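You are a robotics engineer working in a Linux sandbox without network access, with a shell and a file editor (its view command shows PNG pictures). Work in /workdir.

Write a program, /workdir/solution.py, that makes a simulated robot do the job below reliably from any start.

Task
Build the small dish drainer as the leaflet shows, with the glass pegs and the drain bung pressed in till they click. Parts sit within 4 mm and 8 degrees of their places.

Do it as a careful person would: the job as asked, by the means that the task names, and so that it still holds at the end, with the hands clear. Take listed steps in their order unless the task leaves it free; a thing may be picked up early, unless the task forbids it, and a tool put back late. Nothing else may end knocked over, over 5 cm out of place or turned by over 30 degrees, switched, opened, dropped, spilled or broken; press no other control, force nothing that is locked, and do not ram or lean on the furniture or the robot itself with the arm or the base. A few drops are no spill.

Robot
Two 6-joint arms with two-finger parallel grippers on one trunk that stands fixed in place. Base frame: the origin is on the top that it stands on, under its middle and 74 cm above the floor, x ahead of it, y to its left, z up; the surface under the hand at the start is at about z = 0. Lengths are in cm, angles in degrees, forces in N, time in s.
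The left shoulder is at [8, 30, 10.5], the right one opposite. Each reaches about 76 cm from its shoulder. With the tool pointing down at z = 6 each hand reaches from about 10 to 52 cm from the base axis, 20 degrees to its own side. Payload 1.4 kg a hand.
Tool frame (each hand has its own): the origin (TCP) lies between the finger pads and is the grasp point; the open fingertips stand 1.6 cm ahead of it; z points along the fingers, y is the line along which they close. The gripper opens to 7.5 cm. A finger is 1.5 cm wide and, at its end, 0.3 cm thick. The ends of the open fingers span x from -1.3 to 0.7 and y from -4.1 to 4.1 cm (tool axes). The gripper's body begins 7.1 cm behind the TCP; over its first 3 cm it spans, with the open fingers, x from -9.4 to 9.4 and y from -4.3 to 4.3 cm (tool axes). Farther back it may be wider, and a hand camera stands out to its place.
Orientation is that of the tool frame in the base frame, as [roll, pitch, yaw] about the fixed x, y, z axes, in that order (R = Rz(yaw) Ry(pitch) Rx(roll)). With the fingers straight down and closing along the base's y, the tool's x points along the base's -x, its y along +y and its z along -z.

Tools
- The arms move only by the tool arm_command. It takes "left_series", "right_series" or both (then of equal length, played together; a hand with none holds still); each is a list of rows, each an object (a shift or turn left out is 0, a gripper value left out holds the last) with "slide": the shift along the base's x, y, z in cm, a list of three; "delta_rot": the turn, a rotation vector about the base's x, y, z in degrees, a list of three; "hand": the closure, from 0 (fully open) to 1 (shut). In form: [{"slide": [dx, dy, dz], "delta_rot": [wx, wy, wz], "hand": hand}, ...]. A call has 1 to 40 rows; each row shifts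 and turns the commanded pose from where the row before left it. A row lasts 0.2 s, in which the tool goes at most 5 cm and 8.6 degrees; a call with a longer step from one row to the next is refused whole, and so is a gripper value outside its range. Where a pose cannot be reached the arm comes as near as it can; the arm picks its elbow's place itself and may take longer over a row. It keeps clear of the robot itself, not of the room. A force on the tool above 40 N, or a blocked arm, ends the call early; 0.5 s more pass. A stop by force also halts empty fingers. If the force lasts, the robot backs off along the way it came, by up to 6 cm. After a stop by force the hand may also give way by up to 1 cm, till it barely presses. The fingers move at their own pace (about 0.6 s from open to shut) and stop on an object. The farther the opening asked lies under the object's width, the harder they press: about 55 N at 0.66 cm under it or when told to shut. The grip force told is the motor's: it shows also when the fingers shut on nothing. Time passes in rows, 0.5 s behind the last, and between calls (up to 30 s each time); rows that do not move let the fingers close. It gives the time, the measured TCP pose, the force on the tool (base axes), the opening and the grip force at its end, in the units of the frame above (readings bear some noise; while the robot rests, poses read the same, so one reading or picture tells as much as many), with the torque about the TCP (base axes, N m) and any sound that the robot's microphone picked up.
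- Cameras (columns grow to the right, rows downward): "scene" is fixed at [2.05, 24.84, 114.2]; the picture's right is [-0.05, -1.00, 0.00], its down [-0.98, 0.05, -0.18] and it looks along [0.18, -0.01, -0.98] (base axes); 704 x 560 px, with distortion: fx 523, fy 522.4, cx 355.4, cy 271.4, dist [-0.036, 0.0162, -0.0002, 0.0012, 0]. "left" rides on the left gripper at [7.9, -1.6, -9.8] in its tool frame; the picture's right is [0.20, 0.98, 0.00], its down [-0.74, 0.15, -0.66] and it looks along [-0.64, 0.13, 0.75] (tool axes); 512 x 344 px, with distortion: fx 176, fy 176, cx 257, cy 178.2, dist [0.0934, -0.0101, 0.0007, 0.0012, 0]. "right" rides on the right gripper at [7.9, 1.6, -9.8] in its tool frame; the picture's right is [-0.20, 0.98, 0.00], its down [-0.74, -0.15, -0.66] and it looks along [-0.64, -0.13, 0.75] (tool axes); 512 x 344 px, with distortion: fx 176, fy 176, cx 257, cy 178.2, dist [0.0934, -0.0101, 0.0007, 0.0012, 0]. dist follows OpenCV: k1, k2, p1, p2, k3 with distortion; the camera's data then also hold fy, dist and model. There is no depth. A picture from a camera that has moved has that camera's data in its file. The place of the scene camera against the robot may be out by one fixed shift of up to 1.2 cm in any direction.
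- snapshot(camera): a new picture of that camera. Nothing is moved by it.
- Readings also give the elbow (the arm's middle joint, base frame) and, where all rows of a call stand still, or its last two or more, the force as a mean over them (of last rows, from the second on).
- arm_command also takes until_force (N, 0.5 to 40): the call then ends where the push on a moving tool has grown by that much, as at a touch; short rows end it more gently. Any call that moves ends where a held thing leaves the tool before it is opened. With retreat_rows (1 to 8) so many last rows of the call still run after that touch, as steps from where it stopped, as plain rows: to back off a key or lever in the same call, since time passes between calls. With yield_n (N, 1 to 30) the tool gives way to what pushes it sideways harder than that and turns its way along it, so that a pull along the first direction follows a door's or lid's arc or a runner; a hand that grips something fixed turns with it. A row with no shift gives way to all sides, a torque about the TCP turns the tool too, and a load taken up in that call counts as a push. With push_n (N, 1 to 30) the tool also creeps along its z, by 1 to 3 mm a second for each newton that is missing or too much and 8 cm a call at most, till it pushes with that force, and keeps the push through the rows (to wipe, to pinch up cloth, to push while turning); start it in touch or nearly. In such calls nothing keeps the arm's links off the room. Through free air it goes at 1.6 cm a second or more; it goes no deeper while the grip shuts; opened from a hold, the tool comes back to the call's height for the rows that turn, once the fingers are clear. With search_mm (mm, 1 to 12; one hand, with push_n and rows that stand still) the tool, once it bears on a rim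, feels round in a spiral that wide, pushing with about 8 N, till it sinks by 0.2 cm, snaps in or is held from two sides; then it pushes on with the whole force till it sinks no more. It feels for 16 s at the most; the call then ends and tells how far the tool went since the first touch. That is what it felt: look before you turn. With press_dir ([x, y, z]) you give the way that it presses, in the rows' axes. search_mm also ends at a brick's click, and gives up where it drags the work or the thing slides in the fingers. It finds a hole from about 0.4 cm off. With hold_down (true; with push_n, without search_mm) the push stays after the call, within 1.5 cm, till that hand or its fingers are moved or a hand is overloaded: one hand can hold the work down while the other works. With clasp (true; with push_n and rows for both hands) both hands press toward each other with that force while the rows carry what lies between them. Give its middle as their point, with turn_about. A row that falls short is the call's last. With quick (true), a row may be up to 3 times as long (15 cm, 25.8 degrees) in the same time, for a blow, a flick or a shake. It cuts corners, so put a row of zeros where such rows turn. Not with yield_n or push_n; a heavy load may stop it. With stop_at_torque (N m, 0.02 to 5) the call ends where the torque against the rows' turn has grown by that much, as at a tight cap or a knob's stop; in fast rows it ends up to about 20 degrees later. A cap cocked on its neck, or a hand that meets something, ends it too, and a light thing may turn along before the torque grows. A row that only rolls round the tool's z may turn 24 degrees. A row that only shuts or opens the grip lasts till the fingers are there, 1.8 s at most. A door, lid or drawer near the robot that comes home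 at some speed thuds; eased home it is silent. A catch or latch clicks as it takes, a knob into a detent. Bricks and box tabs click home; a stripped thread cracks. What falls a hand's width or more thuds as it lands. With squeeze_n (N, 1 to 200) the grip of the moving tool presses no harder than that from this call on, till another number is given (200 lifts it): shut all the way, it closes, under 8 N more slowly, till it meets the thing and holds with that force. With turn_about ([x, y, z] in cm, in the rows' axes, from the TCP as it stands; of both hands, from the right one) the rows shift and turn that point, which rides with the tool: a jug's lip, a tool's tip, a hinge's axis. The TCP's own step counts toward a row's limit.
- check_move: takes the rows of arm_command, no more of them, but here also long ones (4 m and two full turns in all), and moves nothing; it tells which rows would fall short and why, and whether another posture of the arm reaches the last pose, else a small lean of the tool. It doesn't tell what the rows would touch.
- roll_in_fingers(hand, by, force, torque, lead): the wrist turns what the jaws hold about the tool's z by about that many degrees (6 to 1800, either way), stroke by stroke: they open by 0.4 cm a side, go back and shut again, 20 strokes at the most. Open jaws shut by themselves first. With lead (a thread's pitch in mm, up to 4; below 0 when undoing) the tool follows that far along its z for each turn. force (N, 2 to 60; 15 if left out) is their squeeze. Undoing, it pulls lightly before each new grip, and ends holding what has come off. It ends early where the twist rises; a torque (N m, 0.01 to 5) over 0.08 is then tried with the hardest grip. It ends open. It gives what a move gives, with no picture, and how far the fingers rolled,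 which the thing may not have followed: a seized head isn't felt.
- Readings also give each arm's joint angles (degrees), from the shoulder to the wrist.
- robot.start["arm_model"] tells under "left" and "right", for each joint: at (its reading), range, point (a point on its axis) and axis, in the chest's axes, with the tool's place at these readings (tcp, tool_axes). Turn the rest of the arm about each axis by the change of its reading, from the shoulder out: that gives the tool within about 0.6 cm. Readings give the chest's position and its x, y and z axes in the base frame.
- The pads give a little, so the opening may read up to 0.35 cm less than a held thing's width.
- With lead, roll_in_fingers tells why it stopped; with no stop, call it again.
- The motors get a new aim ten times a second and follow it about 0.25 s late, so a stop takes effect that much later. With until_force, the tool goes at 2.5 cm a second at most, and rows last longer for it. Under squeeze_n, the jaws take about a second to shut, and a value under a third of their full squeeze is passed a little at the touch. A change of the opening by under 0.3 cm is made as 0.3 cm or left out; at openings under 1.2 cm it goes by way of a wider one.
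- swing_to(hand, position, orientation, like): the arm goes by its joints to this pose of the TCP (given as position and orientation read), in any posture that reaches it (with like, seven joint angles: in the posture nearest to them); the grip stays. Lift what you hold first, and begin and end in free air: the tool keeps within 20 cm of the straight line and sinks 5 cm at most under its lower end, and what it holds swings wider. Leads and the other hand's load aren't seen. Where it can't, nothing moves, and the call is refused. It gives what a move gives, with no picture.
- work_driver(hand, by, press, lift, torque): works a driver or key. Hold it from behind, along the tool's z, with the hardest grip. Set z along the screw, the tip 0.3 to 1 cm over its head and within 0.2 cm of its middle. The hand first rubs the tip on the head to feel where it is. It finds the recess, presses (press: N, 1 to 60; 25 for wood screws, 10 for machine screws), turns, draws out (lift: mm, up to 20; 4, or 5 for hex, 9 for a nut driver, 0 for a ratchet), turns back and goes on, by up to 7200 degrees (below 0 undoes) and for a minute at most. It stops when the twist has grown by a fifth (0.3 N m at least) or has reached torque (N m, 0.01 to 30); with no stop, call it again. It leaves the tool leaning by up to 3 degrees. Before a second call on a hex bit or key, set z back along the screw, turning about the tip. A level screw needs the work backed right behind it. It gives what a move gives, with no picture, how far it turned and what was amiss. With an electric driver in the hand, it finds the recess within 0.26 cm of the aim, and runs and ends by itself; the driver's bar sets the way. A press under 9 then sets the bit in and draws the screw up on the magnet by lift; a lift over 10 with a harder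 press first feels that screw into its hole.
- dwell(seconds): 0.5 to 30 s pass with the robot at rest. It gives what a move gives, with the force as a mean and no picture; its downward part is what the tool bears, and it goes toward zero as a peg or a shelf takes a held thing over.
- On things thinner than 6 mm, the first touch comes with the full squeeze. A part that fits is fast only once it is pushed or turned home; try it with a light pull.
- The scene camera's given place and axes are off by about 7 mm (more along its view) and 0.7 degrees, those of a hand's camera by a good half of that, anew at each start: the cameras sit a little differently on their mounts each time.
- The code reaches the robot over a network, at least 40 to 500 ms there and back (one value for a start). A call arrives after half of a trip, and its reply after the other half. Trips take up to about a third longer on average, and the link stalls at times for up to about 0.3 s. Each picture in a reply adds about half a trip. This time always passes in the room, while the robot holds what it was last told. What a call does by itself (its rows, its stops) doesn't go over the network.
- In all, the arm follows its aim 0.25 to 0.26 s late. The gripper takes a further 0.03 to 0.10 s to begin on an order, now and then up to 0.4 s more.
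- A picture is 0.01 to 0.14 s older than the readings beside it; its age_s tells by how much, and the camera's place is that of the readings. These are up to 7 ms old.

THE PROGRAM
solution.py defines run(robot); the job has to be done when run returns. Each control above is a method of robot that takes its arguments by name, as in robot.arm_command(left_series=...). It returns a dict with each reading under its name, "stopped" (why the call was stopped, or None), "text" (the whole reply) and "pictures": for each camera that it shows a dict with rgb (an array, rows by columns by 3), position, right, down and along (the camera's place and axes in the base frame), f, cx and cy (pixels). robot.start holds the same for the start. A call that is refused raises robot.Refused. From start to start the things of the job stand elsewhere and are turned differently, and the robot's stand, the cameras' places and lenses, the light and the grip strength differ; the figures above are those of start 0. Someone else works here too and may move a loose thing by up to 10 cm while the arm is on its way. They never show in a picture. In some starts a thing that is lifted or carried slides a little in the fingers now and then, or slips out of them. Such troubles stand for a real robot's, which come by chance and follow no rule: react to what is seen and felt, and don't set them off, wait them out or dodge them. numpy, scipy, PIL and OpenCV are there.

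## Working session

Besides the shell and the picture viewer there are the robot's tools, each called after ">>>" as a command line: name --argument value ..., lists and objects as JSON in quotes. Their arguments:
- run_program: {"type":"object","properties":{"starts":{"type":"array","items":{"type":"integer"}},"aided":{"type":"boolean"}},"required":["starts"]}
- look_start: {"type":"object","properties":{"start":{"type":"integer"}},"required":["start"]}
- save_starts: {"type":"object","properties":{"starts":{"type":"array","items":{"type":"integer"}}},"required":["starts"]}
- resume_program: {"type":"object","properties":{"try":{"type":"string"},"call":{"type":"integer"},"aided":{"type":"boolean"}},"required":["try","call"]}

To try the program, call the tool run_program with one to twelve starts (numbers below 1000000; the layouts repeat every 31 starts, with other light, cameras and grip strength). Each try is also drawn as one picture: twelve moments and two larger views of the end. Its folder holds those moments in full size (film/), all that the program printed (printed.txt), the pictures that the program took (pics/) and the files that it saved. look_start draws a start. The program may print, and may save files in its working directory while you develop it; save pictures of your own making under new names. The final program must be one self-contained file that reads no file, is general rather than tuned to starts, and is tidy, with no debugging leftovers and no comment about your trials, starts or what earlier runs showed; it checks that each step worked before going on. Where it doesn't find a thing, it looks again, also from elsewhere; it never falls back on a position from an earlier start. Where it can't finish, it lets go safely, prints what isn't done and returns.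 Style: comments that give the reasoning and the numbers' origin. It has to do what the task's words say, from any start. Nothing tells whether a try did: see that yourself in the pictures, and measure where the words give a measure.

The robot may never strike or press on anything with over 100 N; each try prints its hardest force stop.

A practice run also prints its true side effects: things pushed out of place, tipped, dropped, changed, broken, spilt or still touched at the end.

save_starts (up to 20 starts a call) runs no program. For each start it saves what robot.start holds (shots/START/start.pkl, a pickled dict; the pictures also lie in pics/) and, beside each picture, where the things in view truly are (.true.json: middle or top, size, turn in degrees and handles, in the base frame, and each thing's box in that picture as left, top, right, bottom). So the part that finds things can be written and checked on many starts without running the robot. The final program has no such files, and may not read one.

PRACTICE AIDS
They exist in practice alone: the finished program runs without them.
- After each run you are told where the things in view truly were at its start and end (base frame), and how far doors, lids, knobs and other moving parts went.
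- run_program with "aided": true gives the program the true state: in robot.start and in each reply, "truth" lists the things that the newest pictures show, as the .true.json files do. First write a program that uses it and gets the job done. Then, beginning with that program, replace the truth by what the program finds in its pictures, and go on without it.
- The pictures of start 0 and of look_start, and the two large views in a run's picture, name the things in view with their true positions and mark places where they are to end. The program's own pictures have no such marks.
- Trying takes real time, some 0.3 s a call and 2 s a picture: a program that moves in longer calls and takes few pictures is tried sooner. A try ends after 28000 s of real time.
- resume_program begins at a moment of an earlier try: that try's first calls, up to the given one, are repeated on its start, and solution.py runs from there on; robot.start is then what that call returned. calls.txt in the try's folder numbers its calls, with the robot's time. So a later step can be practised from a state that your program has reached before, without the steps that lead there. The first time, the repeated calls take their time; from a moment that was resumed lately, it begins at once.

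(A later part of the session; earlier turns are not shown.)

```bash
cd /workdir; cat src/8_job.py
```

```text
# ---------------------------------------------------------------------------------------------
# The job
# ---------------------------------------------------------------------------------------------

# Tool places (tray frame) and headings from which the cameras see the tray and the kit.
TRAY_VIEWS = {'left': [(0, -4, 18, 0), (-8, -2, 13, -70), (8, -3, 13, 80), (0, 8, 14, 0)],
              'right': [(16, -3, 19, 75), (12, -9, 17, 0), (16, 8, 17, 135), (4, -4, 17, 75)]}
KIT_VIEWS = [(-20, -6, 20, 70), (-16, 6, 19, 10), (16, 4, 19, -25), (30, -2, 19, -50), (21, -12, 21, -75)]
# Headings and distances from which to look at the place where a part went missing.
CIRCUIT = [(0, 5), (0, -6), (48, 4), (90, 7), (0, 14), (-48, 4), (-90, 7)]


class Job:
    def __init__(self, robot):
        self.scene, self.arms = Scene(), [Arm(robot, 'left'), Arm(robot, 'right')]
        self.arm, self.grip, self.seated, self.berths = self.arms[0], None, [], {}
        add = self.scene.add
        add(mast_kind, None, flat(0, 0))
        for arm in self.arms:
            add(shoulder_kind, None, flat(*arm.shoulder[:2]))
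        self.tray = add(tray_kind)
        self.rails = [add(rail_kind), add(rail_kind)]
        stand = add(hoop_stand_kind)
        self.hoops = [add(hoop_kind, stand, flat(x, 0, 90, 0.4)) for x in HOLES]
        self.cup = add(cup_kind)
        stand = add(peg_stand_kind)
        self.pegs = [add(peg_kind, stand, seat) for seat in PEG_SEATS]
        self.divider = add(divider_kind, add(divider_stand_kind), flat(0, 0, 0, 0.4))
        self.bung = add(bung_kind)

    # ----- moving about

    @property
    def other(self):
        return self.arms[self.arm is self.arms[0]]

    @property
    def pivot(self):
        """The lowest point that travels with the hand, in the tool frame."""
        return self.arm.load.local[:3, 3] if self.arm.load else FINGERTIP

    def overhang(self, tool):
        """How far a part that is held askew hangs below the pivot."""
        part = self.arm.load
        if not (part and part.fallen):
            return 0
        return (tool @ part.local)[2, 3] - carry(tool @ part.local, part.kind.grains)[:, 2].min()

    def step_clear(self):
        """Away from the nearer of the mast and the other shoulder, where the robot's guard may
        have stopped the hand."""
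        T = self.arm.pose
        away = min(((T[:3, 3] - point) * (1, 1, 0) for point in (0 * X, self.other.shoulder)), key=norm)
        self.arm.move(shifted(T, 5 * unit(away)))

    def travel(self, goal, height=OVER_ALL):
        """A row that falls short ends the call, so the rest of the way is then planned anew."""
        arm = self.arm
        end = arm.chain.solve(goal, pivot=self.pivot)[0]
        height += max(self.overhang(goal), self.overhang(arm.pose))
        for _ in range(2):
            reply = arm.follow(arm.route(end, height, self.pivot), rest=3)
            if reply['stopped']:
                raise Trouble(f"the arm was stopped on its way ({reply['stopped']})")
            if 'out of reach' not in reply['text']:
                return
            if 'would meet' in reply['text'] and carry(arm.pose, self.pivot)[2] > TALLEST:
                self.step_clear()

    def rise(self, height, **options):
        """Straight up till the lowest point is that high."""
        arm = self.arm
        return arm.follow(arm.climb(arm.q, height + self.overhang(arm.pose), self.pivot), **options)

    def view_from(self, goal, height=OVER_ALL):
        """A picture from about this pose. The mast and the other arm's shoulder get a wide berth,
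        since the robot's own guard does not know the errors of its readings."""
        for point, berth in ((0 * X, 16), (self.other.shoulder, 22)):
            away = (goal[:3, 3] - point) * (1, 1, 0)
            goal = shifted(goal, unit(away) * max(0, berth - norm(away)))
        self.travel(goal, height)
        return self.arm.look()

    def hover(self, goal):
        """Look down on where the tool is to go, from over all things and a little behind."""
        rise = OVER_ALL - carry(goal, self.pivot)[2]
        return self.view_from(shifted(goal, rise * (Z + 0.25 * unit(goal[:3, 0] * (1, 1, 0)))))

    def look_from(self, x, y, z, heading):
        frame = self.tray.pose @ flat(0, 0, 180 * (yaw_of(self.tray.pose) > 0))
        goal = shifted(facing(yaw_of(frame) + 90 + heading), carry(frame, (x, y, z)))
        return self.view_from(goal, min(z - 2, OVER_ALL))

    def toward(self, point, heading=0):
        """The tool at a point, its camera looking `heading` degrees aside from the arm's own line."""
        x, y, _ = point - self.arm.shoulder
        return shifted(facing(np.arctan2(y, x) / RAD + heading), point)

    def look_at(self, point, heading=0, back=7, height=OVER_ALL):
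        """From `back` cm before a point, as far as the arm has room and reach."""
        T, foot = self.toward(point, heading), self.arm.shoulder * (1, 1, 0)
        way = (point + back * T[:3, 0] - foot) * (1, 1, 0)
        T[:3, 3] = foot + unit(way) * np.clip(norm(way), 15, 41) + (height + 1.6) * Z
        view = self.view_from(T)
        self.scene.note_table(view)
        return view

    def park(self):
        """Fold the arm away to its own side, well over the table."""
        arm, side = self.arm, np.sign(self.arm.shoulder[1])
        place = arm.shoulder * (1, 1, 0) + (15, 18 * side, 21)
        for _ in range(3):
            self.travel(shifted(facing(50 * side, 20 * pose(turn=50 * side * Z)[:3, :3] @ -Y), place), 17)
            if norm(arm.pose[:3, 3] - place) < 5:
                return
            self.step_clear()
        raise Trouble(f'the {arm.side} arm could not be folded away')

    def use(self, arm):
        if arm is not self.arm:
            self.park()
            self.arm = arm
        if arm.table is None:
            self.calibrate([], TRAY_VIEWS[arm.side])

    # ----- finding things

    def calibrate(self, views, places):
        """Correct the working arm's figures from views of the tray; more views are appended."""
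        arm, tray = self.arm, self.tray
        first = arm is self.arms[0]
        calibration = Calibration(arm, tray.pose, not first)

        def add(view):
            fit = calibration.add_tray(view, self.scene.outline(view, tray, self.groundwork))
            if first:
                tray.local = calibration.tray
            return fit.share

        for place in places:
            views.append(self.look_from(*place))
            if len(calibration.sightings) < 3:
                calibration.add_fingers(views[-1])
            add(views[-1])
        shares = [add(view) for view in views]
        say('cal', arm.side, np.array(shares), calibration.x[:6], calibration.x[12:])  #D
        if len(calibration.sightings) < 3:
            raise Trouble(f'the {arm.side} camera could not make out the base')
        arm.table = table_colour(views)
        for view in views:
            self.scene.note_table(view)

    def find_tray(self):
        """Sets the tray's rough pose, which the calibration needs; gives the views taken."""
        arm, views = self.arm, [self.arm.look()]
        for place in ((21, 24, 19), (22, 6, 19), (20, 44, 19)):
            views.append(self.view_from(shifted(facing(0), place)))
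            arm.table = table_colour(views)
            for found in candidates(views, tray_kind.patches, 180, np.array([28, 22, 0]), 30):
                for self.tray.local in (found, found @ flat(0, 0, 180)):
                    trial = Calibration(arm, self.tray.local, False)
                    trial.add_fingers(views[-1])
                    fit = trial.add_tray(views[-1], tray_kind.outline.rows)
                    if fit.share > 0.75 and fit.count > 150:
                        return views
        raise Lost('the base was not found')

    def survey(self):
        left, self.arm = self.arms
        self.park()
        self.arm, tray = left, self.tray
        views = self.find_tray()
        self.calibrate(views, TRAY_VIEWS['left'] + KIT_VIEWS)
        tray.missing = False
        for thing in self.scene.things:
            if thing.local is None:
                found = self.scene.find(views, thing, tray.pose[:3, 3], 50)
                say(thing.kind.name, found and (thing.pose[:2, 3], round(yaw_of(thing.pose))), end='; ')  #D
        say()  #D

    def search(self, thing):
        """Look for a thing round its last place and then over the whole table, with either arm."""
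        say(' SEARCH', thing.kind.name)  #D
        TAG[0] = f'search {thing.kind.name}'  #D
        arms = [self.arm] if thing is self.tray else [self.arm, self.other]
        if thing.local is not None:
            arms.sort(key=lambda arm: max(55, norm((thing.pose[:3, 3] - arm.shoulder)[:2])))
        for arm in arms:
            self.use(arm)
            if not arm.load:
                arm.grip(7.5)
            if self.hunt(thing) if thing.fallen else self.sweep(thing):
                return
        raise Lost(f'the {thing.kind.name} was not found')

    def sweep(self, thing):
        """For a thing that stands on the table as it should. A part may also have been upset."""
        views, middle = [], self.tray.pose[:3, 3]
        if thing.local is not None:
            centre = thing.pose[:3, 3]
            for heading, back in CIRCUIT:
                views.append(self.look_at(centre, heading, back))
                if self.scene.find(views, thing, centre, 13):
                    return True
        for x, y in ((0, -30), (0, -42), (-14, -32), (12, -32), (17, -15), (17, 15), (0, 32)):
            views.append(self.look_at(middle + (x, y, 0)))
            if self.scene.find(views[-3:], thing, middle + (x, y, 0), 22):
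                return True
        return thing.kind in HANDLING and thing.local is not None and self.hunt(thing)

    def hunt(self, part):
        """For a part that fell. The camera circles the place, and then the likeliest places that
        this shows or else those round about, till it has had a close and convincing sight."""
        scene, kind, last = self.scene, part.kind, part.pose
        homes = [(parent, local) for parent, local in (self.origin, (self.tray, self.seat)) if parent]
        hunches = [shifted(last, -scene.drop(part, 30) * Z)] + [parent.pose @ local for parent, local in homes]
        centre = carry(last, kind.middle)
        around = [hunches[-1][:3, 3], *centre + 14 * spokes(6)]
        visited, best = [], (-np.inf, 0, last)
        for _ in range(5):
            height = max(OVER_ALL, 11 + 0.6 * kind.top)
            views = [self.look_at(centre, heading, back, height) for heading, back in CIRCUIT]
            found = scene.trace(views, part, centre, hunches + [best[2]] * bool(visited))
            visited.append(centre)
            say(' TRACE v%d' % views[0].n, centre, *['%.0f/%.2f %s %s' % (m, s, carry(T, kind.middle).round(1), T[:3, 2]) for m, s, T in found[:3]])  #D
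            places = [carry(T, kind.middle) for _, _, T in found]
            best = max(best, found[0], key=lambda entry: entry[0])
            if best is found[0] and best[1] > 0.72 and norm((places[0] - centre)[:2]) < 7:
                break
            centre = max(places[:4] + around,
                         key=lambda place: min(7, *(norm((place - old)[:2]) for old in visited)))
        part.local, part.missing = (best[2], False) if best[1] > 0.5 else (last, True)
        if not part.missing:
            self.settle(part, homes)
        return not part.missing

    def settle(self, part, homes):
        """A part that was found may be back in its stand, or in its seat. The pictures put things
        a little low, so otherwise its height is taken from what it rests on."""
        T, kind = part.pose, part.kind
        part.fallen = not upright(T)
        for parent, local in homes:
            off = inv(parent.pose @ local) @ T
            off = off @ flat(0, 0, -kind.repeat * round(yaw_of(off) / kind.repeat))
            if norm(off[:2, 3]) < 0.5 and norm(turn_of(off)) < 7 and off[2, 3] < HANDLING[kind].entry - 0.3:
                part.parent, part.local = parent, local @ off if parent is self.tray else local
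                say(' HOME', parent.kind.name, motion(off))  #D
                return
        sink = self.scene.drop(part)
        if abs(sink) < 0.8:
            part.local = shifted(T, -sink * Z)
        say(' LIES', carry(part.pose, kind.middle), part.pose[:3, 2], 'sink %.2f' % sink)  #D

    @property
    def groundwork(self):
        return [self.tray] + [rail for rail in self.rails if rail.parent is self.tray]

    def sight(self, view, thing, shift, turn, members=None):
        """Take a loose thing's place from this picture, which is what counts for a hand this near."""
        fit = self.scene.fit(view, thing, shift, turn, members)
        say(' v%d %s %.2f %d' % (view.n, thing.kind.name, fit.share, fit.count), fit.step, end='')  #D
        # A leaning hand may have too little of it in view, and it sees a hoop only edge-on.
        if fit.count < 12 or thing.kind is hoop_kind:
            return thing.pose
        if thing.kind is rail_kind and shift > 0.2 and self.scene.slid(view, thing, fit):
            raise Trouble('the rail has been moved')
        if fit.share < SURE and shift > 0.2 and abs(thing.pose[2, 3]) < 0.3:
            if self.scene.find([view], thing, thing.pose[:3, 3], 11, max(GOOD, fit.share + 0.1)):
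                say(' REFOUND from %.2f' % fit.share, end='')  #D
                raise Missing(thing)
        if fit.share < GOOD:
            if thing is self.bung and thing.pose[2, 3] > 0.5:       # on the dark tray it hardly shows
                return thing.pose
            raise Missing(thing)
        thing.local = fit.level
        return fit.seen

    def sight_tray(self, view, part, slack=1):
        """Near the cup little else shows, so for the divider the cup counts as part of the tray."""
        members = self.groundwork + [self.cup] * (part is self.divider)
        return self.sight(view, self.tray, 0.2 * slack, 0.5 * slack, members)

    def sight_site(self, view, part, slack=1):
        """The tray's pose as the parts that form this part's seat show it; they have some play."""
        tray = self.sight_tray(view, part, slack)
        site = {hoop_kind: self.rails, divider_kind: [self.cup]}.get(part.kind)
        if site:
            fit = Fit(view, self.scene.outline(view, self.tray, site), inv(view.camera) @ tray,
                      spread((0.1, 0.1, 0.03), (0.05, 0.05, 0.7), inv(self.tray.pose) @ site[0].pose))
            say(' site %.2f %d' % (fit.share, fit.count), fit.step, end='')  #D
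            if fit.share > GOOD:
                return view.camera @ fit.pose
        return tray

    def sight_held(self, view, part):
        """The part's pose in the hand. One picture tells little about depth, so the part counts as
        unmoved unless a slide (downward, with a turn between the pads) fits clearly better."""
< truncated lines 300-444 >
...ght_site(view, part) @ seat, self.sight_held(view, part)
        say(' off', motion(inv(place) @ self.arm.pose @ local))  #D
        return place @ inv(local)

    def offset(self, goal):
        """How far the held part is from its seat (tray axes): sideways at its middle, and upward
        at its highest foot."""
        away = (carry(self.arm.pose, self.feet) - carry(goal, self.feet)) @ self.tray.pose[:3, :3]
        return np.r_[away[:, :2].mean(0), away[:, 2].max()]

    def land(self, goal, offset, play=0.11, tries=3):
        self.arm.land(shifted(goal, self.tray.pose[:3, :3] @ offset), self.feet, play, tries)

    def lift(self, by):
        self.arm.move(shifted(self.arm.pose, by * Z), self.pivot, step=0.5)

    def sink(self, by):
        """Down at 6 mm a second, till the part touches."""
        self.arm.move(shifted(self.arm.pose, -by * Z), self.pivot, step=0.125, until_force=4)

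    def stand(self, part, goal):
        """Stand the part on the rim beside its seat, which tells how far it has slid in the
        fingers. A hoop that has sagged is also pushed level on its two feet."""
        arm, how = self.arm, HANDLING[part.kind]
        height = max(self.offset(goal)[2], how.entry) + 1.2
        self.lift(height - self.offset(goal)[2])
        self.land(goal, (0.6, 0, height - 0.4), 0.2, 2)
        self.sink(height - how.inside)
        if not self.grip.rough:     # a pinch would give
            arm.push(10 if part.kind is hoop_kind else 3)
        say(' NOTE feel %.2f' % (self.offset(goal)[2] - how.entry), motion(inv(goal @ part.local) @ arm.pose @ part.local), arm.force)  #D
        return self.offset(goal)[2] - how.entry

    def feel(self, part, goal, regrip):
        """The goal, corrected by touch. A hoop that has slid far is held by too little of its bend,
        and rolls; while it stands, the pads can part a little and take it lower down."""
        arm, slid = self.arm, self.stand(part, goal)
        if part.kind is hoop_kind and not self.grip.rough and (slid > 0.6 or regrip and slid > -0.3):
            lower = shifted(arm.pose, -slid * Z)
            arm.push(1)
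            arm.grip(1.25)
            arm.move(lower, step=0.5, until_force=10)
            arm.grip(0)
            say(' NOTE regrip', arm.opening, motion(inv(lower) @ arm.pose))  #D
            slid = self.stand(part, goal)
        if abs(slid) > 0.2:
            slide = inv(arm.pose) @ shifted(arm.pose, -slid * Z)
            part.local, goal = slide @ part.local, goal @ inv(slide)
            self.holds = [part.local]
        return goal

    def insert(self, part, seat):
        """Get the part into the mouth of its seat. The arm lands with about as much scatter as
        the seats have play, so it dips gently, and after a miss tries the next likeliest spot."""
        arm, how, aim = self.arm, HANDLING[part.kind], Aim(0.25 if self.grip.rough else 0.15)
        TAG[0] = f'over {part.kind.name}'  #D
        self.sight_site(self.hover(self.tray.pose @ seat @ inv(part.local)), part, 3)
        say()  #D
        self.travel(shifted(self.tray.pose @ seat, (how.entry + 2.5) * Z) @ inv(part.local))
        TAG[0] = f'align {part.kind.name}'  #D
        gap = 1.6       # the first dip starts high, in case the part has slid down unseen
        arm.clicked = False
        self.land(self.gauge(part, seat), (how.entry + gap) * Z, 0.3, 1)
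        for attempt in range(24 if self.grip.rough else 48):
            if attempt % 2 == 0:
                goal = self.gauge(part, seat)
            self.land(goal, (how.entry + gap) * Z + aim.best)
            if norm(self.offset(goal)[:2]) > 1.5:
                raise Trouble(f'the {part.kind.name} could not be brought over its seat')
            gap = 0.5
            self.sink(self.offset(goal)[2] - how.inside + 0.45)
            offset = self.offset(goal)
            say(' PECK', aim.best[:2], np.r_[offset, turn_of(inv(goal @ part.local) @ arm.pose @ part.local)], arm.force, arm.opening)  #D
            if offset[2] <= how.inside or how.clicks and arm.clicked:
                return goal
            if offset[2] < how.entry + 0.3:
                stop = 'rim' if offset[2] > how.entry - 0.3 else 'ribs'
                aim.missed(offset, stop if part is self.divider else None)
            if offset[2] > how.entry + 0.3 or attempt % 6 == 3:
                goal = self.feel(part, goal, regrip=attempt % 12 == 9)
            elif how.stiff and attempt % 2:
                arm.push(8, search_mm=4)
                say(' RUB', motion(inv(goal @ part.local) @ arm.pose @ part.local))  #D
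                if self.offset(goal)[2] <= how.inside:
                    goal = self.gauge(part, seat)       # rubbing can turn it between the pads
                    if self.offset(goal)[2] <= how.inside:
                        return goal
            if how.clicks and arm.clicked:
                return goal
            self.lift(how.entry + 1.1 - self.offset(goal)[2])
        self.set_down(*self.origin)
        raise Trouble(f'the {part.kind.name} did not go into its seat from this grip')

    def press(self, part, goal, hard):
        """Push a part home that has entered its seat, and take the load off again."""
        arm, how = self.arm, HANDLING[part.kind]
        VERBOSE[0] = True  #D
        if self.offset(goal)[2] > 0:
            arm.move(shifted(goal, -0.2 * Z), self.pivot, step=0.25, until_force=5)
        say(' DOWN', motion(inv(goal @ part.local) @ arm.pose @ part.local))  #D
        if self.grip.rough:     # a pinch would give; if need be the part is taken anew in its seat
            VERBOSE[0] = False  #D
            return
        if part is self.bung and not arm.clicked:       # too low to tell its rim by the height
            arm.push(10, search_mm=4)
            arm.push(1)
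        # Push fits take 5 to 25 N; near 30 N the joints' friction can trip the robot's own stop.
        for force in (15, 22, 28, 30) if hard else (9, 12):
            if not (arm.clicked if how.clicks else self.offset(goal)[2] < 0.25):
                arm.push(force)
                arm.push(1)
        VERBOSE[0] = False  #D

    def let_go(self, opening, height):
        """Fingers that came in aslant leave the same way before they rise."""
        arm = self.arm
        arm.grip(opening)
        if self.grip and self.grip.rough:
            arm.move(shifted(arm.pose, 3.5 * self.grip.way(arm.pose)), step=0.7)
        self.rise(height, step=1)

    def release(self, part, parent, local):
        part.parent, part.local, part.fallen, self.arm.load = parent, local, False, None
        self.let_go(self.grip.opening, carry(part.pose, part.kind.grains)[:, 2].max() + 1.75)

    def proudness(self, part, local):
        return carry(local, part.kind.feet)[:, 2].max() - self.seat[2, 3]

    def inspect(self, part, T):
        """Whether a part that was let go is down in its seat. Seen from beside the tool pose `T`, a
        part that stands proud shows it; a doubt is settled from the other side."""
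        seat, fits = self.seat, []
        TAG[0] = f'placed {part.kind.name}'  #D
        for side in np.array([1, -1]) * np.sign(T[:3, 1] @ self.tray.pose[:3, 0]):
            aside = (7 * side * T[:3, 1] - 3 * T[:3, 0]) * (1, 1, 0)
            view = self.view_from(shifted(T, aside + (OVER_ALL - carry(T, FINGERTIP)[2]) * Z))
            fit = Fit(view, self.scene.outline(view, part),
                      inv(view.camera) @ self.sight_tray(view, part, 2) @ seat,
                      spread((0.12, 0.12, 0.45), (1, 1.5, 0.7 * (part.kind.repeat > 1))))
            fit.local = seat @ inv(fit.guess) @ fit.pose
            height = self.proudness(part, fit.local)
            say(' placed %.2f %d' % (fit.share, fit.count), fit.step, 'height %.2f' % height)  #D
            if fit.share > 0.5 and height < HANDLING[part.kind].proud:
                return True
            fits.append(fit)
        fit = max(fits, key=lambda fit: fit.share)
        if fit.share <= 0.5:
            raise Fallen(part, 'did not stay in its seat')
        part.local = fit.local
        return False

    def attempt(self, part, seat):
        """One go at a part, from wherever it is; True once it is home."""
        how = HANDLING[part.kind]
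        self.use(self.arm)
        for thing in (self.tray, part.root):
            if thing.missing:
                self.search(thing)
        standing = part.parent is self.tray and norm((part.local - seat)[:2, 3]) < 1
        if standing and not how.clicks and self.inspect(part, self.toward(part.pose[:3, 3])):
            return True
        if not self.arm.load:
            self.stopover = self.choose(part, seat)
            if not standing:
                self.origin = part.parent, part.local
            self.failed.append(self.grip)
            if not self.grip.opening:
                self.drag(part, self.stopover)
            self.take(part)
            if self.grip.rough:
                self.extract(part)
            elif not (standing and how.clicks):
                self.lift(how.entry + 1 if standing else how.lift)
            self.failed.pop()
        if self.stopover is not None:
            self.set_down(None, self.stopover)
            return False
        seat = self.seat
        goal = self.gauge(part, seat) if standing and how.clicks else self.insert(part, seat)
        # A hard push needs a nearly upright tool; otherwise the part is taken anew in its seat.
        hard = how.clicks and not self.grip.rough and (standing or self.arm.pose[2, 2] < -np.cos(22 * RAD))
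        self.press(part, goal, hard)
        if hard and not self.arm.clicked:
            if part is self.bung:       # it may have tipped between the pads; the table rights it
                self.set_down(*self.origin)
            raise Trouble(f'the {part.kind.name} did not click')
        self.release(part, self.tray, seat)
        return how.clicks and self.arm.clicked or not self.grip.rough and self.inspect(part, self.arm.pose)

    def install(self, part, seat):
        """Bring a part home, starting over from whatever state a trouble leaves."""
        self.origin, self.seat, self.failed, misfits = (part.parent, part.local), seat, [], 0
        for arm in self.arms:
            arm.clicked = False
        for attempt in range(10):
            try:
                say('==', part.kind.name, attempt, CALLS[0])  #D
                if self.attempt(part, seat):
                    self.seated.append(part)
                    return True
                say('NOTE not home')  #D
                misfits += part.parent is self.tray
                if misfits == 2:
                    misfits = 0
                    raise Fallen(part, 'does not go home, and may not lie as it seemed to')
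            except Lost as trouble:
                say('\nTROUBLE', trouble)  #D
                print(f'Leaving it for now: {trouble}.')
                break
            except Trouble as trouble:
                say('\nTROUBLE', trouble)  #D
                VERBOSE[0] = False  #D
                print(f'Starting over: {trouble}.')
                self.withdraw()
        self.free_hand()
        return False

    def free_hand(self):
        """Put back what is held; failing that, lower it till it bears and let go there."""
        arm = self.arm
        for last in (False, False, True):
            try:
                if arm.load and last:
                    self.sink(arm.load.pose[2, 3] + 1)
                    part, arm.load = arm.load, None
                    raise Fallen(part, 'had to be let go on the way')
                if arm.load:
                    self.set_down(*self.origin)
            except Trouble as trouble:
                print(f'Trouble: {trouble}.')
                self.withdraw()

    def set_down(self, parent, local):
        """Let the held part go at this place, once it bears on it. On the bare table it settles in
        its own way, and has to be looked at afterwards."""
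        arm, part = self.arm, self.arm.load
        place = local if parent is None else parent.pose @ local
        TAG[0] = f'set down {part.kind.name}'  #D
        self.travel(shifted(place, 3 * Z) @ inv(part.local))
        arm.land(shifted(place, 1.5 * Z) @ inv(part.local), [self.pivot], 0.3, tries=1)
        self.sink(2.2)
        arm.push(2)
        say(' SET', motion(inv(place) @ arm.pose @ part.local), arm.force)  #D
        self.release(part, parent, local)
        part.fallen = part.missing = parent is None

    def withdraw(self):
        """Out of harm's way, with whatever is held."""
        try:
            if self.arm.load:
                self.rise(OVER_ALL, step=1)
            else:
                self.let_go(self.arm.opening + 1.2, OVER_ALL)
        except Trouble as trouble:
            print(f'Trouble: {trouble}.')

    def fill(self, parts, seats, way):
        """Seat like parts, beginning with the one that lies farthest in this direction. They can take
        each other's seats, so one that gives trouble waits till the others are out of its way."""
        waiting = sorted((part for part in parts if part not in self.seated),
                         key=lambda part: np.inf if part.root.missing else -part.pose[:3, 3] @ way)
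        for part in waiting:
            if part not in self.berths:
                self.berths[part] = seats.pop(0)
            if self.install(part, self.berths[part]):
                continue
            if part.parent is not self.tray:
                seats.insert(0, self.berths.pop(part))
            if len(parts) > 1 and waiting.count(part) < 2:
                waiting.append(part)

    def build(self):
        """The leaflet's steps: parts, their seats, the order of taking them, and what they rest in."""
        self.survey()
        steps = [(self.rails, [flat(-4.5, y, 0, FLOOR) for y in (9, 0)], Y, []),
                 (self.hoops, [flat(x - 4.5, 4.5, 90, FLOOR) for x in HOLES], X, self.rails),
                 ([self.cup], [flat(*FRAME[:2], 0, FLOOR)], X, []),
                 ([self.divider], [flat(*FRAME[:2], 0, FLOOR + 0.4)], X, [self.cup]),
                 (self.pegs, [flat(x, y, 0, FLOOR) for x, y, _ in SOCKETS], -X, []),
                 ([self.bung], [flat(*RING[:2], 0, FLOOR)], X, [])]
        # A part that fell out of reach may be within it once the stands round it are empty.
        for parts, seats, way, needs in steps + steps:
            if all(need in self.seated for need in needs):
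                self.fill(parts, seats, way)


def run(robot):
    robot = Counted(robot)  #D
    job = Job(robot)
    try:
        job.build()
        job.park()
    except Trouble as trouble:
        print(f'Giving up: {trouble}.')
    finally:  #D
        save_log(robot)  #D
    left = [thing.kind.name for thing in job.scene.things
            if thing.kind in HANDLING and thing not in job.seated]
    print(f"Not done: {', '.join(left)}." if left else 'All parts are in their seats.')
```

```bash
cd /workdir; sed -n 298,446p src/8_job.py
```

```text
        """The part's pose in the hand. One picture tells little about depth, so the part counts as
        unmoved unless a slide (downward, with a turn between the pads) fits clearly better."""
        if part.kind is hoop_kind and not self.grip.rough:
            return part.local           # seen edge-on, and its chrome mirrors what lies behind it
        tool, rows, eye = inv(part.local), self.scene.outline(view, part), inv(view.arm.mount)
        firm = spread(0.05, (0.3, 0.3, 0.3 * (part.kind.repeat > 1) + 0.01), tool)
        loose = (firm + spread(0, 4 * Y, tool) + spread(0.7 * Z, 0)
                 + spread(0, 3 * self.grip.wire, pose(self.grip.leg * X)))
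        fits = [Fit(view, rows, eye @ hold, firm) for hold in self.holds]
        fits.append(Fit(view, rows, eye @ self.holds[0], loose))
        best = np.argmax([fit.share for fit in fits] - np.r_[0, [0.02] * (len(fits) - 2), 0.1])
        say(' held', *['%.2f' % f.share for f in fits], fits[0].count, fits[0].step, fits[-1].step, end='')  #D
        if fits[best].share < 0.5:
            return part.local
        if best == len(self.holds):
            say(' SLID', end='')  #D
            self.holds[1:] = [view.arm.mount @ fits[best].pose]
            best = -1
        part.local = self.holds[best]
        return view.arm.mount @ fits[best].pose

    # ----- taking and seating

    def choose(self, part, seat):
        """Settle on the arm, the grip and the way round in which the part goes in. If it cannot go
        in as it lies, this gives a place on the table from which it can."""
        for _ in range(4):
            arms = [(0, self.arm), (2 + 1.5 * (self.other.table is None), self.other)]
            planner = Planner(self.scene, arms, part, self.tray.pose @ seat, self.failed)
            direct = planner.to_seat()
            arm, self.grip, goal = direct or planner.to_table() or planner.to_open() or (None,) * 3
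            if arm is self.arm:
                self.way_out = planner.way_out(self.grip) if self.grip.rough else None
                if direct:
                    self.seat = inv(self.tray.pose) @ goal
                return None if direct else goal
            if arm:
                self.use(arm)
            else:
                break
        raise Lost(f'neither arm can take the {part.kind.name} as it lies')

    def reach(self, part):
        """Bring the open fingers down round a part that stands upright."""
        arm, grip, root = self.arm, self.grip, part.root
        aim = inv(root.pose) @ part.pose @ grip.pose
        TAG[0] = f'hover {part.kind.name}'  #D
        self.sight(self.hover(root.pose @ aim), root, 0.5, 3)
        arm.grip(grip.opening)
        above = (part.kind.top + 1 - carry(grip.pose, FINGERTIP)[2]) * Z
        self.travel(shifted(root.pose @ aim, above + Z))
        TAG[0] = f'near {part.kind.name}'  #D
        for _ in range(3):
            before = root.pose @ aim
            goal = self.sight(arm.look(), root, 0.25, 1.5) @ aim
            over = arm.chain.forward(arm.chain.solve(shifted(goal, above), arm.q, FINGERTIP)[0])
            arm.land(over, [FINGERTIP], 0.15, tries=4)
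            if norm((goal - before)[:3, 3]) < 0.4:
                break
        if arm.miss(goal, [FINGERTIP]) > 0.45:
            raise Trouble(f'the fingers could not be brought over the {part.kind.name}')
        stopped = arm.move(goal, step=0.5, until_force=14)['stopped']
        if (arm.pose - goal)[2, 3] > (0.6 if stopped else 1.2):
            raise Trouble('the fingers met something on their way down')
        for _ in range(2):
            if arm.miss(goal, [FINGERTIP]) > 0.4:       # they would shove it aside as they shut
                say(' DRIFT %.2f' % arm.miss(goal, [FINGERTIP]), end='')  #D
                arm.move(shifted(goal, (arm.pose - goal)[2, 3] * Z), step=0.5, until_force=10)

    def stoop(self, part):
        """The same for a part that lies. The fingertips go on till they touch what it lies on, or
        3 mm past their place; then the load is taken off them, so that they can shut."""
        arm, goal = self.arm, part.pose @ self.grip.pose
        back = self.grip.way(goal)
        arm.grip(self.grip.opening)
        self.travel(shifted(goal, 4 * back))
        arm.land(shifted(goal, 2 * back), [FINGERTIP], 0.2, tries=2)
        arm.move(shifted(goal, 0.3 * Z), step=0.5, until_force=10)
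        if (arm.pose - goal)[2, 3] < 1:
            self.sink((arm.pose - goal)[2, 3] + 0.4)
        say(' stoop', motion(inv(goal) @ arm.pose), (arm.pose - goal)[:3, 3], arm.force)  #D

    def drag(self, part, goal):
        """Bear on a wedged part and slide it toward `goal`; how it then lies has to be seen."""
        arm = self.arm
        self.stoop(part)
        arm.push(3)
        arm.move(shifted(arm.pose, (goal - part.pose)[:3, 3]), step=0.5, push_n=3, press_dir=[0, 0, -1])
        say(' DRAG', (goal - part.pose)[:3, 3], arm.pose[:3, 3], arm.force)  #D
        arm.move(shifted(arm.pose, 1.5 * Z))
        part.local = goal
        raise Fallen(part, 'was wedged, and had to be dragged clear')

    def take(self, part):
        arm, grip, root = self.arm, self.grip, part.root
        (self.stoop if grip.rough else self.reach)(part)
        arm.grip(0)
        if abs(arm.opening + 0.1 - grip.width) > 0.3 + 0.12 * grip.width * grip.rough or arm.opening < 0.1:
            part.refuted.append(part.pose)
            raise Fallen(part, f'was not between the fingers, which shut to {arm.opening} cm')
        part.refuted.clear()
        TAG[0] = f'shut {part.kind.name}'  #D
        view = arm.look()
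        say()  #D
        if grip.rough:      # the pads have pushed it about on what it lies on
            part.fallen = True
            level = inv(part.pose) @ pose(carry(arm.pose, FINGERTIP))
            self.scene.pin([view], part, spread((0.3, 0.3, 0.1), (1, 1, 3), level))
            say(' pinched', *['%.2f' % f['share'] for f in LOG[-1]['fits']], end='')  #D
            seen = part.pose
        else:
            seen = self.sight(view, root, 0.15, 1) @ inv(root.pose) @ part.pose
        part.parent, part.local = arm, inv(arm.pose) @ seen
        say(' raw', motion(part.local @ grip.pose), end='')  #D
        if grip.rough or part.kind is hoop_kind:
            # The pads set its plane; only the place within that plane comes from the picture.
            x, _, z, roll, pitch, yaw = motion(part.local @ grip.pose)
            wire = part.local[:3, :3] @ grip.wire       # but a wire can sit at any turn about itself
            part.local = pose((x, 0, z), pitch * Y + wire * (wire @ (roll, 0, yaw))) @ inv(grip.pose)
        arm.load, arm.width, self.holds = part, arm.opening, [part.local]
        say(' shut', arm.opening, motion(part.local @ grip.pose), 'axis', arm.pose[:3, 2], 'x', arm.pose[:3, 0], arm.q)  #D

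    def extract(self, part):
        """Free a part that was pinched where it lay, and see how it has settled between the pads."""
        arm, tool = self.arm, inv(part.local)
        for shift in self.way_out:
            if shift.any():
                arm.move(shifted(arm.pose, shift), step=0.5, until_force=15)
        self.rise(OVER_ALL, step=1.2)
        TAG[0] = f'held {part.kind.name}'  #D
        view, tip = arm.look(), tool @ pose(FINGERTIP)
        doubt = spread((0.2, 0.03, 0.2), (1, 4, 1), tip) + spread(0, 3 * self.grip.wire, pose(tip[:3, 3]))
        fit = Fit(view, self.scene.outline(view, part), inv(arm.mount) @ part.local, doubt)
        say(' inhand v%d %.2f %d' % (view.n, fit.share, fit.count), motion(arm.mount @ fit.pose @ tool), arm.opening)  #D
        if fit.share > 0.5:
            part.local = arm.mount @ fit.pose
        self.holds = [part.local]

    @property
    def feet(self):
        part = self.arm.load
        return carry(part.local, [self.grip.leg * X] if self.grip.leg else part.kind.feet)

    def gauge(self, part, seat):
        """The tool pose at which the held part is in its seat, from a new picture of both."""
        view = self.arm.look()
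        place, local = self.sight_site(view, part) @ seat, self.sight_held(view, part)
        say(' off', motion(inv(place) @ self.arm.pose @ local))  #D
        return place @ inv(local)
```

```bash
cd /workdir; cat src/7_plan.py
```

```text
# ---------------------------------------------------------------------------------------------
# How each kind of part is taken and seated
# ---------------------------------------------------------------------------------------------

@functools.cache
def hand_bulk(opening):
    """Points about 1 cm apart over the fingers and the underside of the body and camera."""
    points = list(sheet(9.6, 4.3, -7.1, 1.2))
    for z in np.linspace(1.6, -6.6, 10):
        far = np.interp(-z, (-1.6, -0.8, 3.5, 6.6), (-1.0, -1.2, -5.1, -9.0))
        thick = np.interp(-z, (-1.6, 1.4, 5.3), (0.3, 0.8, 2.5))
        points += itertools.product(np.linspace(0.6, far, 3 + int(-far)),
                                    np.outer((-1, 1), (opening / 2, opening / 2 + thick)).flat, [z])
    return np.array(points)


class Grip:
    """A tool `pose` in a part's frame, the `width` between the pads there, and the `opening` on
    the way in and out. A `rough` grip is made on a fallen part, wherever that can be reached; it
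    may be on a straight `wire`, which runs in that direction, and on the `leg` at that x."""

    def __init__(self, cost, pose, width, opening, rough=False, wire=0 * Z, leg=0):
        self.cost, self.pose, self.width, self.opening = cost, pose, width, opening
        self.rough, self.wire, self.leg = rough, wire, leg

    def way(self, tool):
        """The direction in which the open fingers leave."""
        return -tool[:3, 2] if self.rough else Z


def grips(width, opening, height, yaws, leans, slides=(0,), pad=(0, 0, 0)):
    """The tool's point `pad` comes to lie at `height`, slid toward the camera's side, and the tool
    leans about it. A push on a leaning tool drives the part sideways, so the cost grows with the
    square of the lean."""
    return [Grip((lean / 14) ** 2 + (lean > 0) / 5 + abs(slide - slides[0]),
                 pose(height * Z) @ facing(yaw) @ pose(slide * X, lean * Y) @ pose(-np.array(pad)),
                 width, opening) for yaw, lean, slide in itertools.product(yaws, leans, slides)]


class Handling:
    """A part's `grips`, and the `lift` that frees it from where it stands. Over its seat it meets
    the rim at height `entry` and is guided from `inside` down. It is home when it looks less than
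    `proud` high or, without that, when it clicks. A `stiff` part can be rubbed over the rim till it
    drops in."""

    def __init__(self, grips, lift, entry, inside, proud=-np.inf, stiff=False):
        self.grips, self.lift = sorted(grips, key=lambda grip: grip.cost), lift
        self.entry, self.inside, self.proud, self.stiff = entry, inside, proud, stiff
        self.clicks = proud < 0


ROUND = range(0, 360, 20)
LEANS = (0, -6, -12, -18, -25, -32, -40, -50, 10, 20)     # below 0 is outward, which eases the wrist
HANDLING = {
    rail_kind: Handling(grips(2.2, 3.4, 0.45, (0, 180), (0, 10, -10, 20, -20), (0, 2, -2, 4, -4), 1.6 * Z),
                        2.5, 1.5, 0.8, 0.35, stiff=True),
    # A hoop held by its bar would roll; its bent shoulder lies flat between the pads.
    hoop_kind: Handling(grips(0.5, 2.2, 8.66, (0, 180), LEANS, [4.06], (-0.55, 0, -0.55)),
                        3.2, 1.65, 0.85, 0.7),
    cup_kind: Handling(grips(5.6, 7.3, 6.2, (90, 270), LEANS, (0, 1.5, -1.5)),
                       2.0, 1.15, 0.6, 0.45, stiff=True),
    divider_kind: Handling(grips(0.4, 2.6, 8.7, (0, 180), LEANS, pad=0.5 * Z),
                           2.4, 8.15, 6.5, 0.45),
    peg_kind: Handling(grips(1.4, 3.2, 9.0, ROUND, LEANS, pad=0.4 * Z),
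                       1.8, 1.3, 0.85),
    # Opened less wide than the bung's flange, the fingertips cannot get down beside it.
    bung_kind: Handling(grips(1.4, 2.4, 1.55, ROUND, (0, -10, 10, -20), pad=1.6 * Z)
                        + grips(1.4, 2.4, 1.7, ROUND, (-30, -40), pad=1.6 * Z),
                        2.0, 0.8, 0.55, stiff=True)}

# Where a fallen part can be pinched, the best first: a point, the line along which the pads close
# (for the hoop, that of its wire), and the width.
PINCHES = {
    rail_kind: [((x, 0, 0.9), *across) for x in (0, 3, -3, 6, -6) for across in ((Y, 2.2), (Z, 1.8))],
    hoop_kind: [((x, 0, z), Z, 0.5) for z in (4.5, 6, 3, 1.5) for x in (-LEG, LEG)]
    + [((x, 0, BAR), X, 0.5) for x in (0, -2, 2)],
    cup_kind: [((0, y, z), X, 5.6) for y, z in ((0, 5), (-3.5, 6), (3.5, 6), (0, 1.5))]
    + [((x, y, 7.2), Y, 0.3) for x in (0, -1, 1) for y in (-5.35, 5.35)]
    + [((x, y, 7.2), X, 0.3) for x in (-2.65, 2.65) for y in (-3, 3)],
    divider_kind: [((x, 0, z), *across) for z in (9.2, 7.5, 5, 2)
                   for x, across in ((0, (X, 4.85)), (-1.2, (Y, 0.4)), (1.2, (Y, 0.4)))],
    peg_kind: [((0, 0, z), Y, 1.5) for z in (8.5, 7, 5.5, 3)],
    bung_kind: [((0, 0, 1.1), Y, 2.75), ((0, 0, 2.1), Y, 1.4), ((0, 0, 0.4), Y, 2.0)]}

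# The turns (about a level axis) with which a part can be let go on the table, the best first.
# After the first group it stands or topples upright; after the second it lies ready to be righted.
# The slender parts would not stay standing, so they go from a slanted pinch into their seats.
POSTURES = {
    rail_kind: ([0 * X, 30 * X, -30 * X, 38 * X, -38 * X], [90 * X]),
    hoop_kind: ([], [90 * X, -90 * X]),
    cup_kind: ([0 * X], [90 * X, -90 * X, 90 * Y, -90 * Y]),
    divider_kind: ([], [90 * X, -90 * X]),
    peg_kind: ([], [90 * Y, -90 * Y]),
    bung_kind: ([0 * Y, -15 * Y, -27 * Y], [-61 * Y, -119 * Y])}


def upright(T):
    return T[2, 2] > np.cos(15 * RAD)


def resting(kind, turn):
    """The pose of a part that touches the table, turned so, with its middle over the origin."""
    T = pose(turn=turn) @ pose(-kind.middle)
    surface = np.vstack(SOLIDS[kind].pieces) if kind in SOLIDS else mirrored((4.8, WIRE, 0), (4.8, WIRE, 9.4))
    return shifted(T, -carry(T, surface)[:, 2].min() * Z)


def lowest_tip(lean):
    """The lowest point of the fingertips, midway between them, when the tool leans about its y."""
    return np.array([-0.2 - 0.8 * np.clip(lean / 18, -1, 1), 0, 1.62])


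def pinches(kind, T):
    """Rough grips on a part at pose `T`. The pads close level, the tool leans about that line by as
    much as the table lets it, and the fingertip's lower corner passes the point by `depth`."""
    found = []
    for rank, (point, line, width) in enumerate(PINCHES[kind]):
        wire, line = line * (kind is hoop_kind), T[:3, :3] @ line
        closing = np.cross(Z, line) if kind is hoop_kind else line
        if norm(closing[:2]) < (0.5 if kind is hoop_kind else 0.9):
            continue
        closing = unit(closing)
        down = unit(closing[2] * closing - Z)
        for side, lean, depth in itertools.product((-1, 1), (0, 18, -18, 34, -34, 40, -40), (1, 0.55, 0.12, -0.3)):
            if depth > 0 or kind is rail_kind:
                level = pose(turn=turn_of(np.c_[np.cross(side * closing, down), side * closing, down]))
                tool = shifted(level @ pose(depth * Z, lean * Y) @ pose(-lowest_tip(lean)), carry(T, point))
                found.append(Grip(0.3 * rank + 1.5 * (1 - depth) + (lean / 40) ** 2, inv(T) @ tool,
                                  width, min(7.5, width + 1.3), True, wire, point[0] * wire[2]))
    return sorted(found, key=lambda grip: grip.cost)


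class Aim:
    """Where a seat may lie beside its pictured place (tray axes), which is mostly good to `doubt`.
    A part finds its way in from about 0.13 cm, and each miss makes its spot less likely."""
    SPOTS = sheet(0.8, 0.8, 0, 0.04)

    def __init__(self, doubt):
        self.odds, self.drift = (1 + (norm(self.SPOTS, axis=1) / doubt) ** 2) ** -2, np.zeros(3)

    def missed(self, offset, stop=None):
        """The divider also tells what stopped it: the cup's rim (x) or the ribs inside (y)."""
        self.drift += 0.3 * (offset - self.drift - self.best) * (1, 1, 0)
        x, y, _ = np.exp(-((self.SPOTS - offset) / 0.13) ** 2).T
        self.odds *= {None: 1 - 0.7 * x * y, 'rim': 1 - 0.55 * x - 0.25 * x ** 0.4 * y,
                      'ribs': (0.2 + x ** 0.3) * (1 - 0.75 * y ** 1.5)}[stop]

    @property
    def best(self):
        """The likeliest spot, less the arm's drift so far."""
        return self.SPOTS[self.odds.argmax()] - self.drift


class Planner:
    """Chooses the arm, the grip and the pose in which a part is let go. `arms` come with a cost,
    the working one first. Grips that have `failed` on this part count against themselves."""

    def __init__(self, scene, arms, part, seat, failed):
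        self.scene, self.arms, self.part, self.failed = scene, arms, part, failed
        self.goals = [seat @ flat(0, 0, yaw) for yaw in range(0, 360, max(20, part.kind.repeat))]
        self.others = [thing for thing in scene.placed() if thing is not part and not thing.missing]
        self.strange, self.known = scene.strange_ground(), {}
        self.usual = HANDLING[part.kind].grips if upright(part.pose) else []
        self.rough = pinches(part.kind, part.pose) if part.parent is None else []

    def room(self, points):
        """From each point to the nearest other thing; distant things are not worked out."""
        middle = points.mean(0)
        reach = norm(points - middle, axis=1).max() + 3
        return np.min([np.full(len(points), 3.0)] + [distance(thing, points) for thing in self.others
                                                     if distance(thing, middle) < reach], axis=0)

    def on_strange_ground(self, points):
        return self.strange[self.scene.cells(points[points[:, 2] < TALLEST])].sum()

    def crowding(self, place, grip):
        """What speaks against the hand's being where it holds the part so at `place`."""
        T, bulk = place @ grip.pose, hand_bulk(grip.opening)
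        points = carry(T, bulk)
        if points[:, 2].min() < 0 or T[2, 2] > -0.5:
            return np.inf
        room = np.minimum(self.room(points), self.room(points + 2 * grip.way(T)))
        if grip.rough:      # these fingertips have to come close to whatever the part lies on
            own = distance(Thing(self.part.kind, None, place), points)
            room = np.minimum(room, points[:, 2]) * (own > 0)
            room += (room > 0.02) * np.clip(bulk[:, 2] / 2 + 0.1, 0, 0.8)
        return np.inf if room.min() <= 0.1 else 8 * max(0, 1 - room.min()) + 0.15 * self.on_strange_ground(points)

    @staticmethod
    def key(arm, T):
        return arm, (T.round(3) + 0).tobytes()

    def strain(self, arm, place, grip, rise):
        """What speaks against holding the part so at `place` and `rise` above it."""
        T = place @ grip.pose
        if self.key(arm, T) not in self.known:
            inward = T[:3, 2] @ unit((arm.shoulder - T[:3, 3]) * (1, 1, 0))
            cost = self.crowding(place, grip) if inward < 0.6 else np.inf
            if cost < np.inf:
                q, miss = arm.chain.solve(T)
                tilt = arm.chain.solve(shifted(T, rise * Z), q, inv(grip.pose)[:3, 3])[1]
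                cost += (q[5] / 90) ** 4 + 6 * tilt if miss < 0.05 and tilt < 1.2 else np.inf
            self.known[self.key(arm, T)] = cost
        return self.known[self.key(arm, T)]

    def choose(self, grips, finish, limit=np.inf):
        """The best arm, grip and goal, or None. `finish` gives the best goal for an arm and a grip,
        and its cost, provided that this is below a bound."""
        part = self.part
        while True:
            best = (limit,)
            for (extra, arm), grip in itertools.product(self.arms, grips):
                cost = extra + grip.cost + 0.7 * sum(np.allclose(old.pose, grip.pose, atol=0.15) for old in self.failed)
                if cost < best[0]:
                    cost += self.strain(arm, part.pose, grip, HANDLING[part.kind].lift)
                if cost < best[0]:
                    rest, goal = finish(arm, grip, best[0] - cost)
                    if cost + rest < best[0]:
                        best = cost + rest, arm, grip, goal
            if len(best) == 1:
                return None
            _, arm, grip, goal = best
            # The working arm would fold away for the other one, so it does not count against that.
            bar = 'would meet' if arm is self.arms[0][1] else "would meet the robot's body"
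            barred = [T for T in (part.pose @ grip.pose, goal @ grip.pose) if bar in arm.obstacles(T)]
            if not barred:
                say(' plan %.1f' % best[0], arm.side, 'grip %.1f' % grip.cost, 'axis', (part.pose @ grip.pose)[:3, 2], 'to', goal[:3, 3], goal[:3, 2], (goal @ grip.pose)[:3, 2]) if grip.rough else 0  #D
                return arm, grip, goal
            say(' BARRED', arm.side, barred[0][:3, 3], barred[0][:3, 2])  #D
            self.known.update((self.key(arm, T), np.inf) for T in barred)

    def perches(self):
        """Both legs of a hoop hardly find their holes from a pinch on one. So just that leg goes in,
        and the other is swung clear of the rails onto the floor; the hoop can then be taken as usual."""
        found, grains = {-LEG: [], LEG: []}, hoop_kind.grains
        for leg, goal, yaw in itertools.product(found, self.goals, range(40, 340, 20)):
            T = goal @ flat(leg, 0, yaw) @ flat(-leg, 0)
            if (self.room(carry(T, grains[grains[:, 0] != leg] + 0.9 * Z)).min() > 0.8
                    and self.room(carry(T, [-leg * X])).min() < 0.1):
                found[leg].append(T)
        return found

    def seating(self, arm, grip, *_):
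        """The cost and the goal of the way round that suits the seat best. From under a slanted
        hand, the camera would see the tray too flat."""
        rise = HANDLING[self.part.kind].entry + 0.5
        return min(((self.strain(arm, goal, grip, rise) + 6 * ((goal @ grip.pose)[2, 0] < -0.4), goal)
                    for goal in (self.perches[grip.leg] if grip.leg else self.goals)),
                   key=lambda option: option[0], default=(np.inf, None))

    def to_seat(self):
        slender = not POSTURES[self.part.kind][0]
        return self.choose(self.usual, self.seating) or self.choose(self.rough * slender, self.seating, 12)

    def spots(self, arms):
        """Places on the bare table that these arms reach, with a cost for being cramped."""
        ground = self.scene.GROUND
        taken = (self.strange > 0) | (self.room(ground.reshape(-1, 3) + 0.5 * Z) < 1).reshape(self.strange.shape)
        cost = 10 / np.clip(cv2.distanceTransform(np.uint8(~taken), cv2.DIST_L2, 3), 0.1, 8)
        cost[ground[..., 0] < 2] = np.inf       # the robot stands at the table's edge
        for _, arm in self.arms:                # a hand keeps away from the other arm's shoulder
            cost += 9 * (norm((ground - arm.shoulder)[..., :2], axis=-1) < 24)
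        for arm in arms:
            cost += np.maximum(abs(norm((ground - arm.shoulder)[..., :2], axis=-1) - 35) - 7, 0) / 4
        spots = []
        while len(spots) < 10 and cost.min() < 7:
            spots.append((cost.min(), ground.reshape(-1, 3)[cost.argmin()]))
            cost[norm(ground - spots[-1][1], axis=-1) < 7] = np.inf
        return spots

    def to_table(self):
        """Onto the bare table: upright if that can be done, or else lying so that it can."""
        kind = self.part.kind
        nearest = min((arm for _, arm in self.arms), key=lambda arm: norm(arm.shoulder - self.goals[0][:3, 3]))
        spots = {arm: self.spots({arm, nearest}) for _, arm in self.arms}
        standing, lying = ([resting(kind, turn) for turn in turns] for turns in POSTURES[kind])

        def above_table(T, grip):
            tool = T @ grip.pose
            return tool[2, 2] < -0.5 and carry(tool, hand_bulk(grip.opening))[:, 2].min() > 0

        def rights(grip):
            if standing:
                return any(above_table(T, grip) for T in standing)
            return self.seating(nearest, grip)[0] < 9

        @functools.cache
        def options(arm, lies):
            """Goals with their cost, which includes that of the next grip on the part."""
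            found = []
            for rank, T in enumerate(lying if lies else standing):
                after, nexts = (T, [grip for grip in pinches(kind, T) if above_table(T, grip) and rights(grip)]
                                ) if lies else (standing[0], HANDLING[kind].grips)
                for (cost, spot), yaw in itertools.product(spots[arm], range(0, 360, 30)):
                    frame = flat(*spot[:2], yaw)
                    points = carry(frame @ T, kind.grains[::7])
                    if nexts and self.room(points).min() > 1.5 and not self.on_strange_ground(points):
                        found.append((cost + 0.5 * rank * (not lies), frame @ T, frame @ after, nexts[:8], T))
            return sorted(found, key=lambda option: option[0])

        def finish(arm, grip, bound, lies):
            best = (bound, None)
            allowed = [T for T in (lying if lies else standing) if above_table(T, grip)]
            for cost, goal, after, nexts, T in options(arm, lies) if allowed else ():
                if cost + 0.5 < best[0] and any(T is ok for ok in allowed):
                    cost += self.strain(arm, goal, grip, 3)
                    if cost + 0.5 < best[0]:
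                        cost += min(grip.cost + self.strain(nearest, after, grip, 3) for grip in nexts)
                        best = min(best, (cost, goal), key=lambda option: option[0])
            return (np.inf, None) if best[1] is None else best

        stand, lay = (functools.partial(finish, lies=lies) for lies in (False, True))
        return (self.choose(self.usual, stand, 16) or self.choose(self.rough, stand, 16)
                or self.choose(self.rough, lay, 30))

    def to_open(self):
        """For a wedged part: the shut fingertips bear on it near its middle and drag it clear."""
        part, slides, grips = self.part, [], []
        if part.parent or sum(not grip.opening for grip in self.failed) >= 3:
            return None
        grains = carry(part.pose, part.kind.grains)
        points = grains[::1 + len(grains) // 150]
        for way in spokes(16):
            caught = [(self.room(points + along * way + 0.2 * Z) < 0.1).sum() for along in range(10)]
            slides += [(12 * np.exp(-self.room(points + length * way + 0.9 * Z)).mean() + length / 6
                        + 10 * self.on_strange_ground(points + length * way) / len(points), length * way)
                       for length in (3, 6, 9) if max(caught[:length + 1]) <= caught[0] + 1]
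        slides = sorted(slides, key=lambda option: option[0])[:8]
        aside = norm((grains - grains.mean(0))[:, :2], axis=1)
        while len(grips) < 300 and aside.min() < np.inf:
            apart = norm((grains - grains[aside.argmin()])[:, :2], axis=1)
            top = max(grains[apart < 0.4], key=lambda grain: grain[2])
            for yaw, lean in itertools.product(range(0, 360, 30), (0, 20, -20, 35, -35)):
                tool = pose(top + 0.5 * Z) @ facing(yaw) @ pose(turn=lean * Y) @ pose(-lowest_tip(lean))
                grips.append(Grip(aside.min() / 2 + (lean / 25) ** 2, inv(part.pose) @ tool, 0, 0, True))
            aside[apart < 1.5] = np.inf

        def finish(arm, grip, _):
            return min(((cost + self.strain(arm, shifted(part.pose, slide), grip, 2)
                         + self.crowding(shifted(part.pose, slide / 2), grip), shifted(part.pose, slide))
                        for cost, slide in slides), key=lambda option: option[0], default=(np.inf, None))

        return self.choose(grips, finish, 40)

    def way_out(self, grip):
        """The shifts that free the part: straight up, or first sideways from under something."""
        part = self.part
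        points = np.vstack([carry(part.pose, part.kind.grains[::3]),
                            carry(part.pose @ grip.pose, hand_bulk(grip.width))[::2]])

        def snags(slide):
            steps = [0.8 * Z + share * slide for share in np.linspace(0, 1, 1 + int(2 * norm(slide)))]
            steps += [steps[-1] + up * Z for up in np.arange(0.5, 12, 0.5)]
            return sum((self.room(points + step) < 0.3).any() for step in steps) + 0.2 * norm(slide)

        slide = min([0 * X] + [length * way for length in (3, 6, 10) for way in spokes(12)], key=snags)
        return [0.8 * Z, slide, 4 * Z]
```

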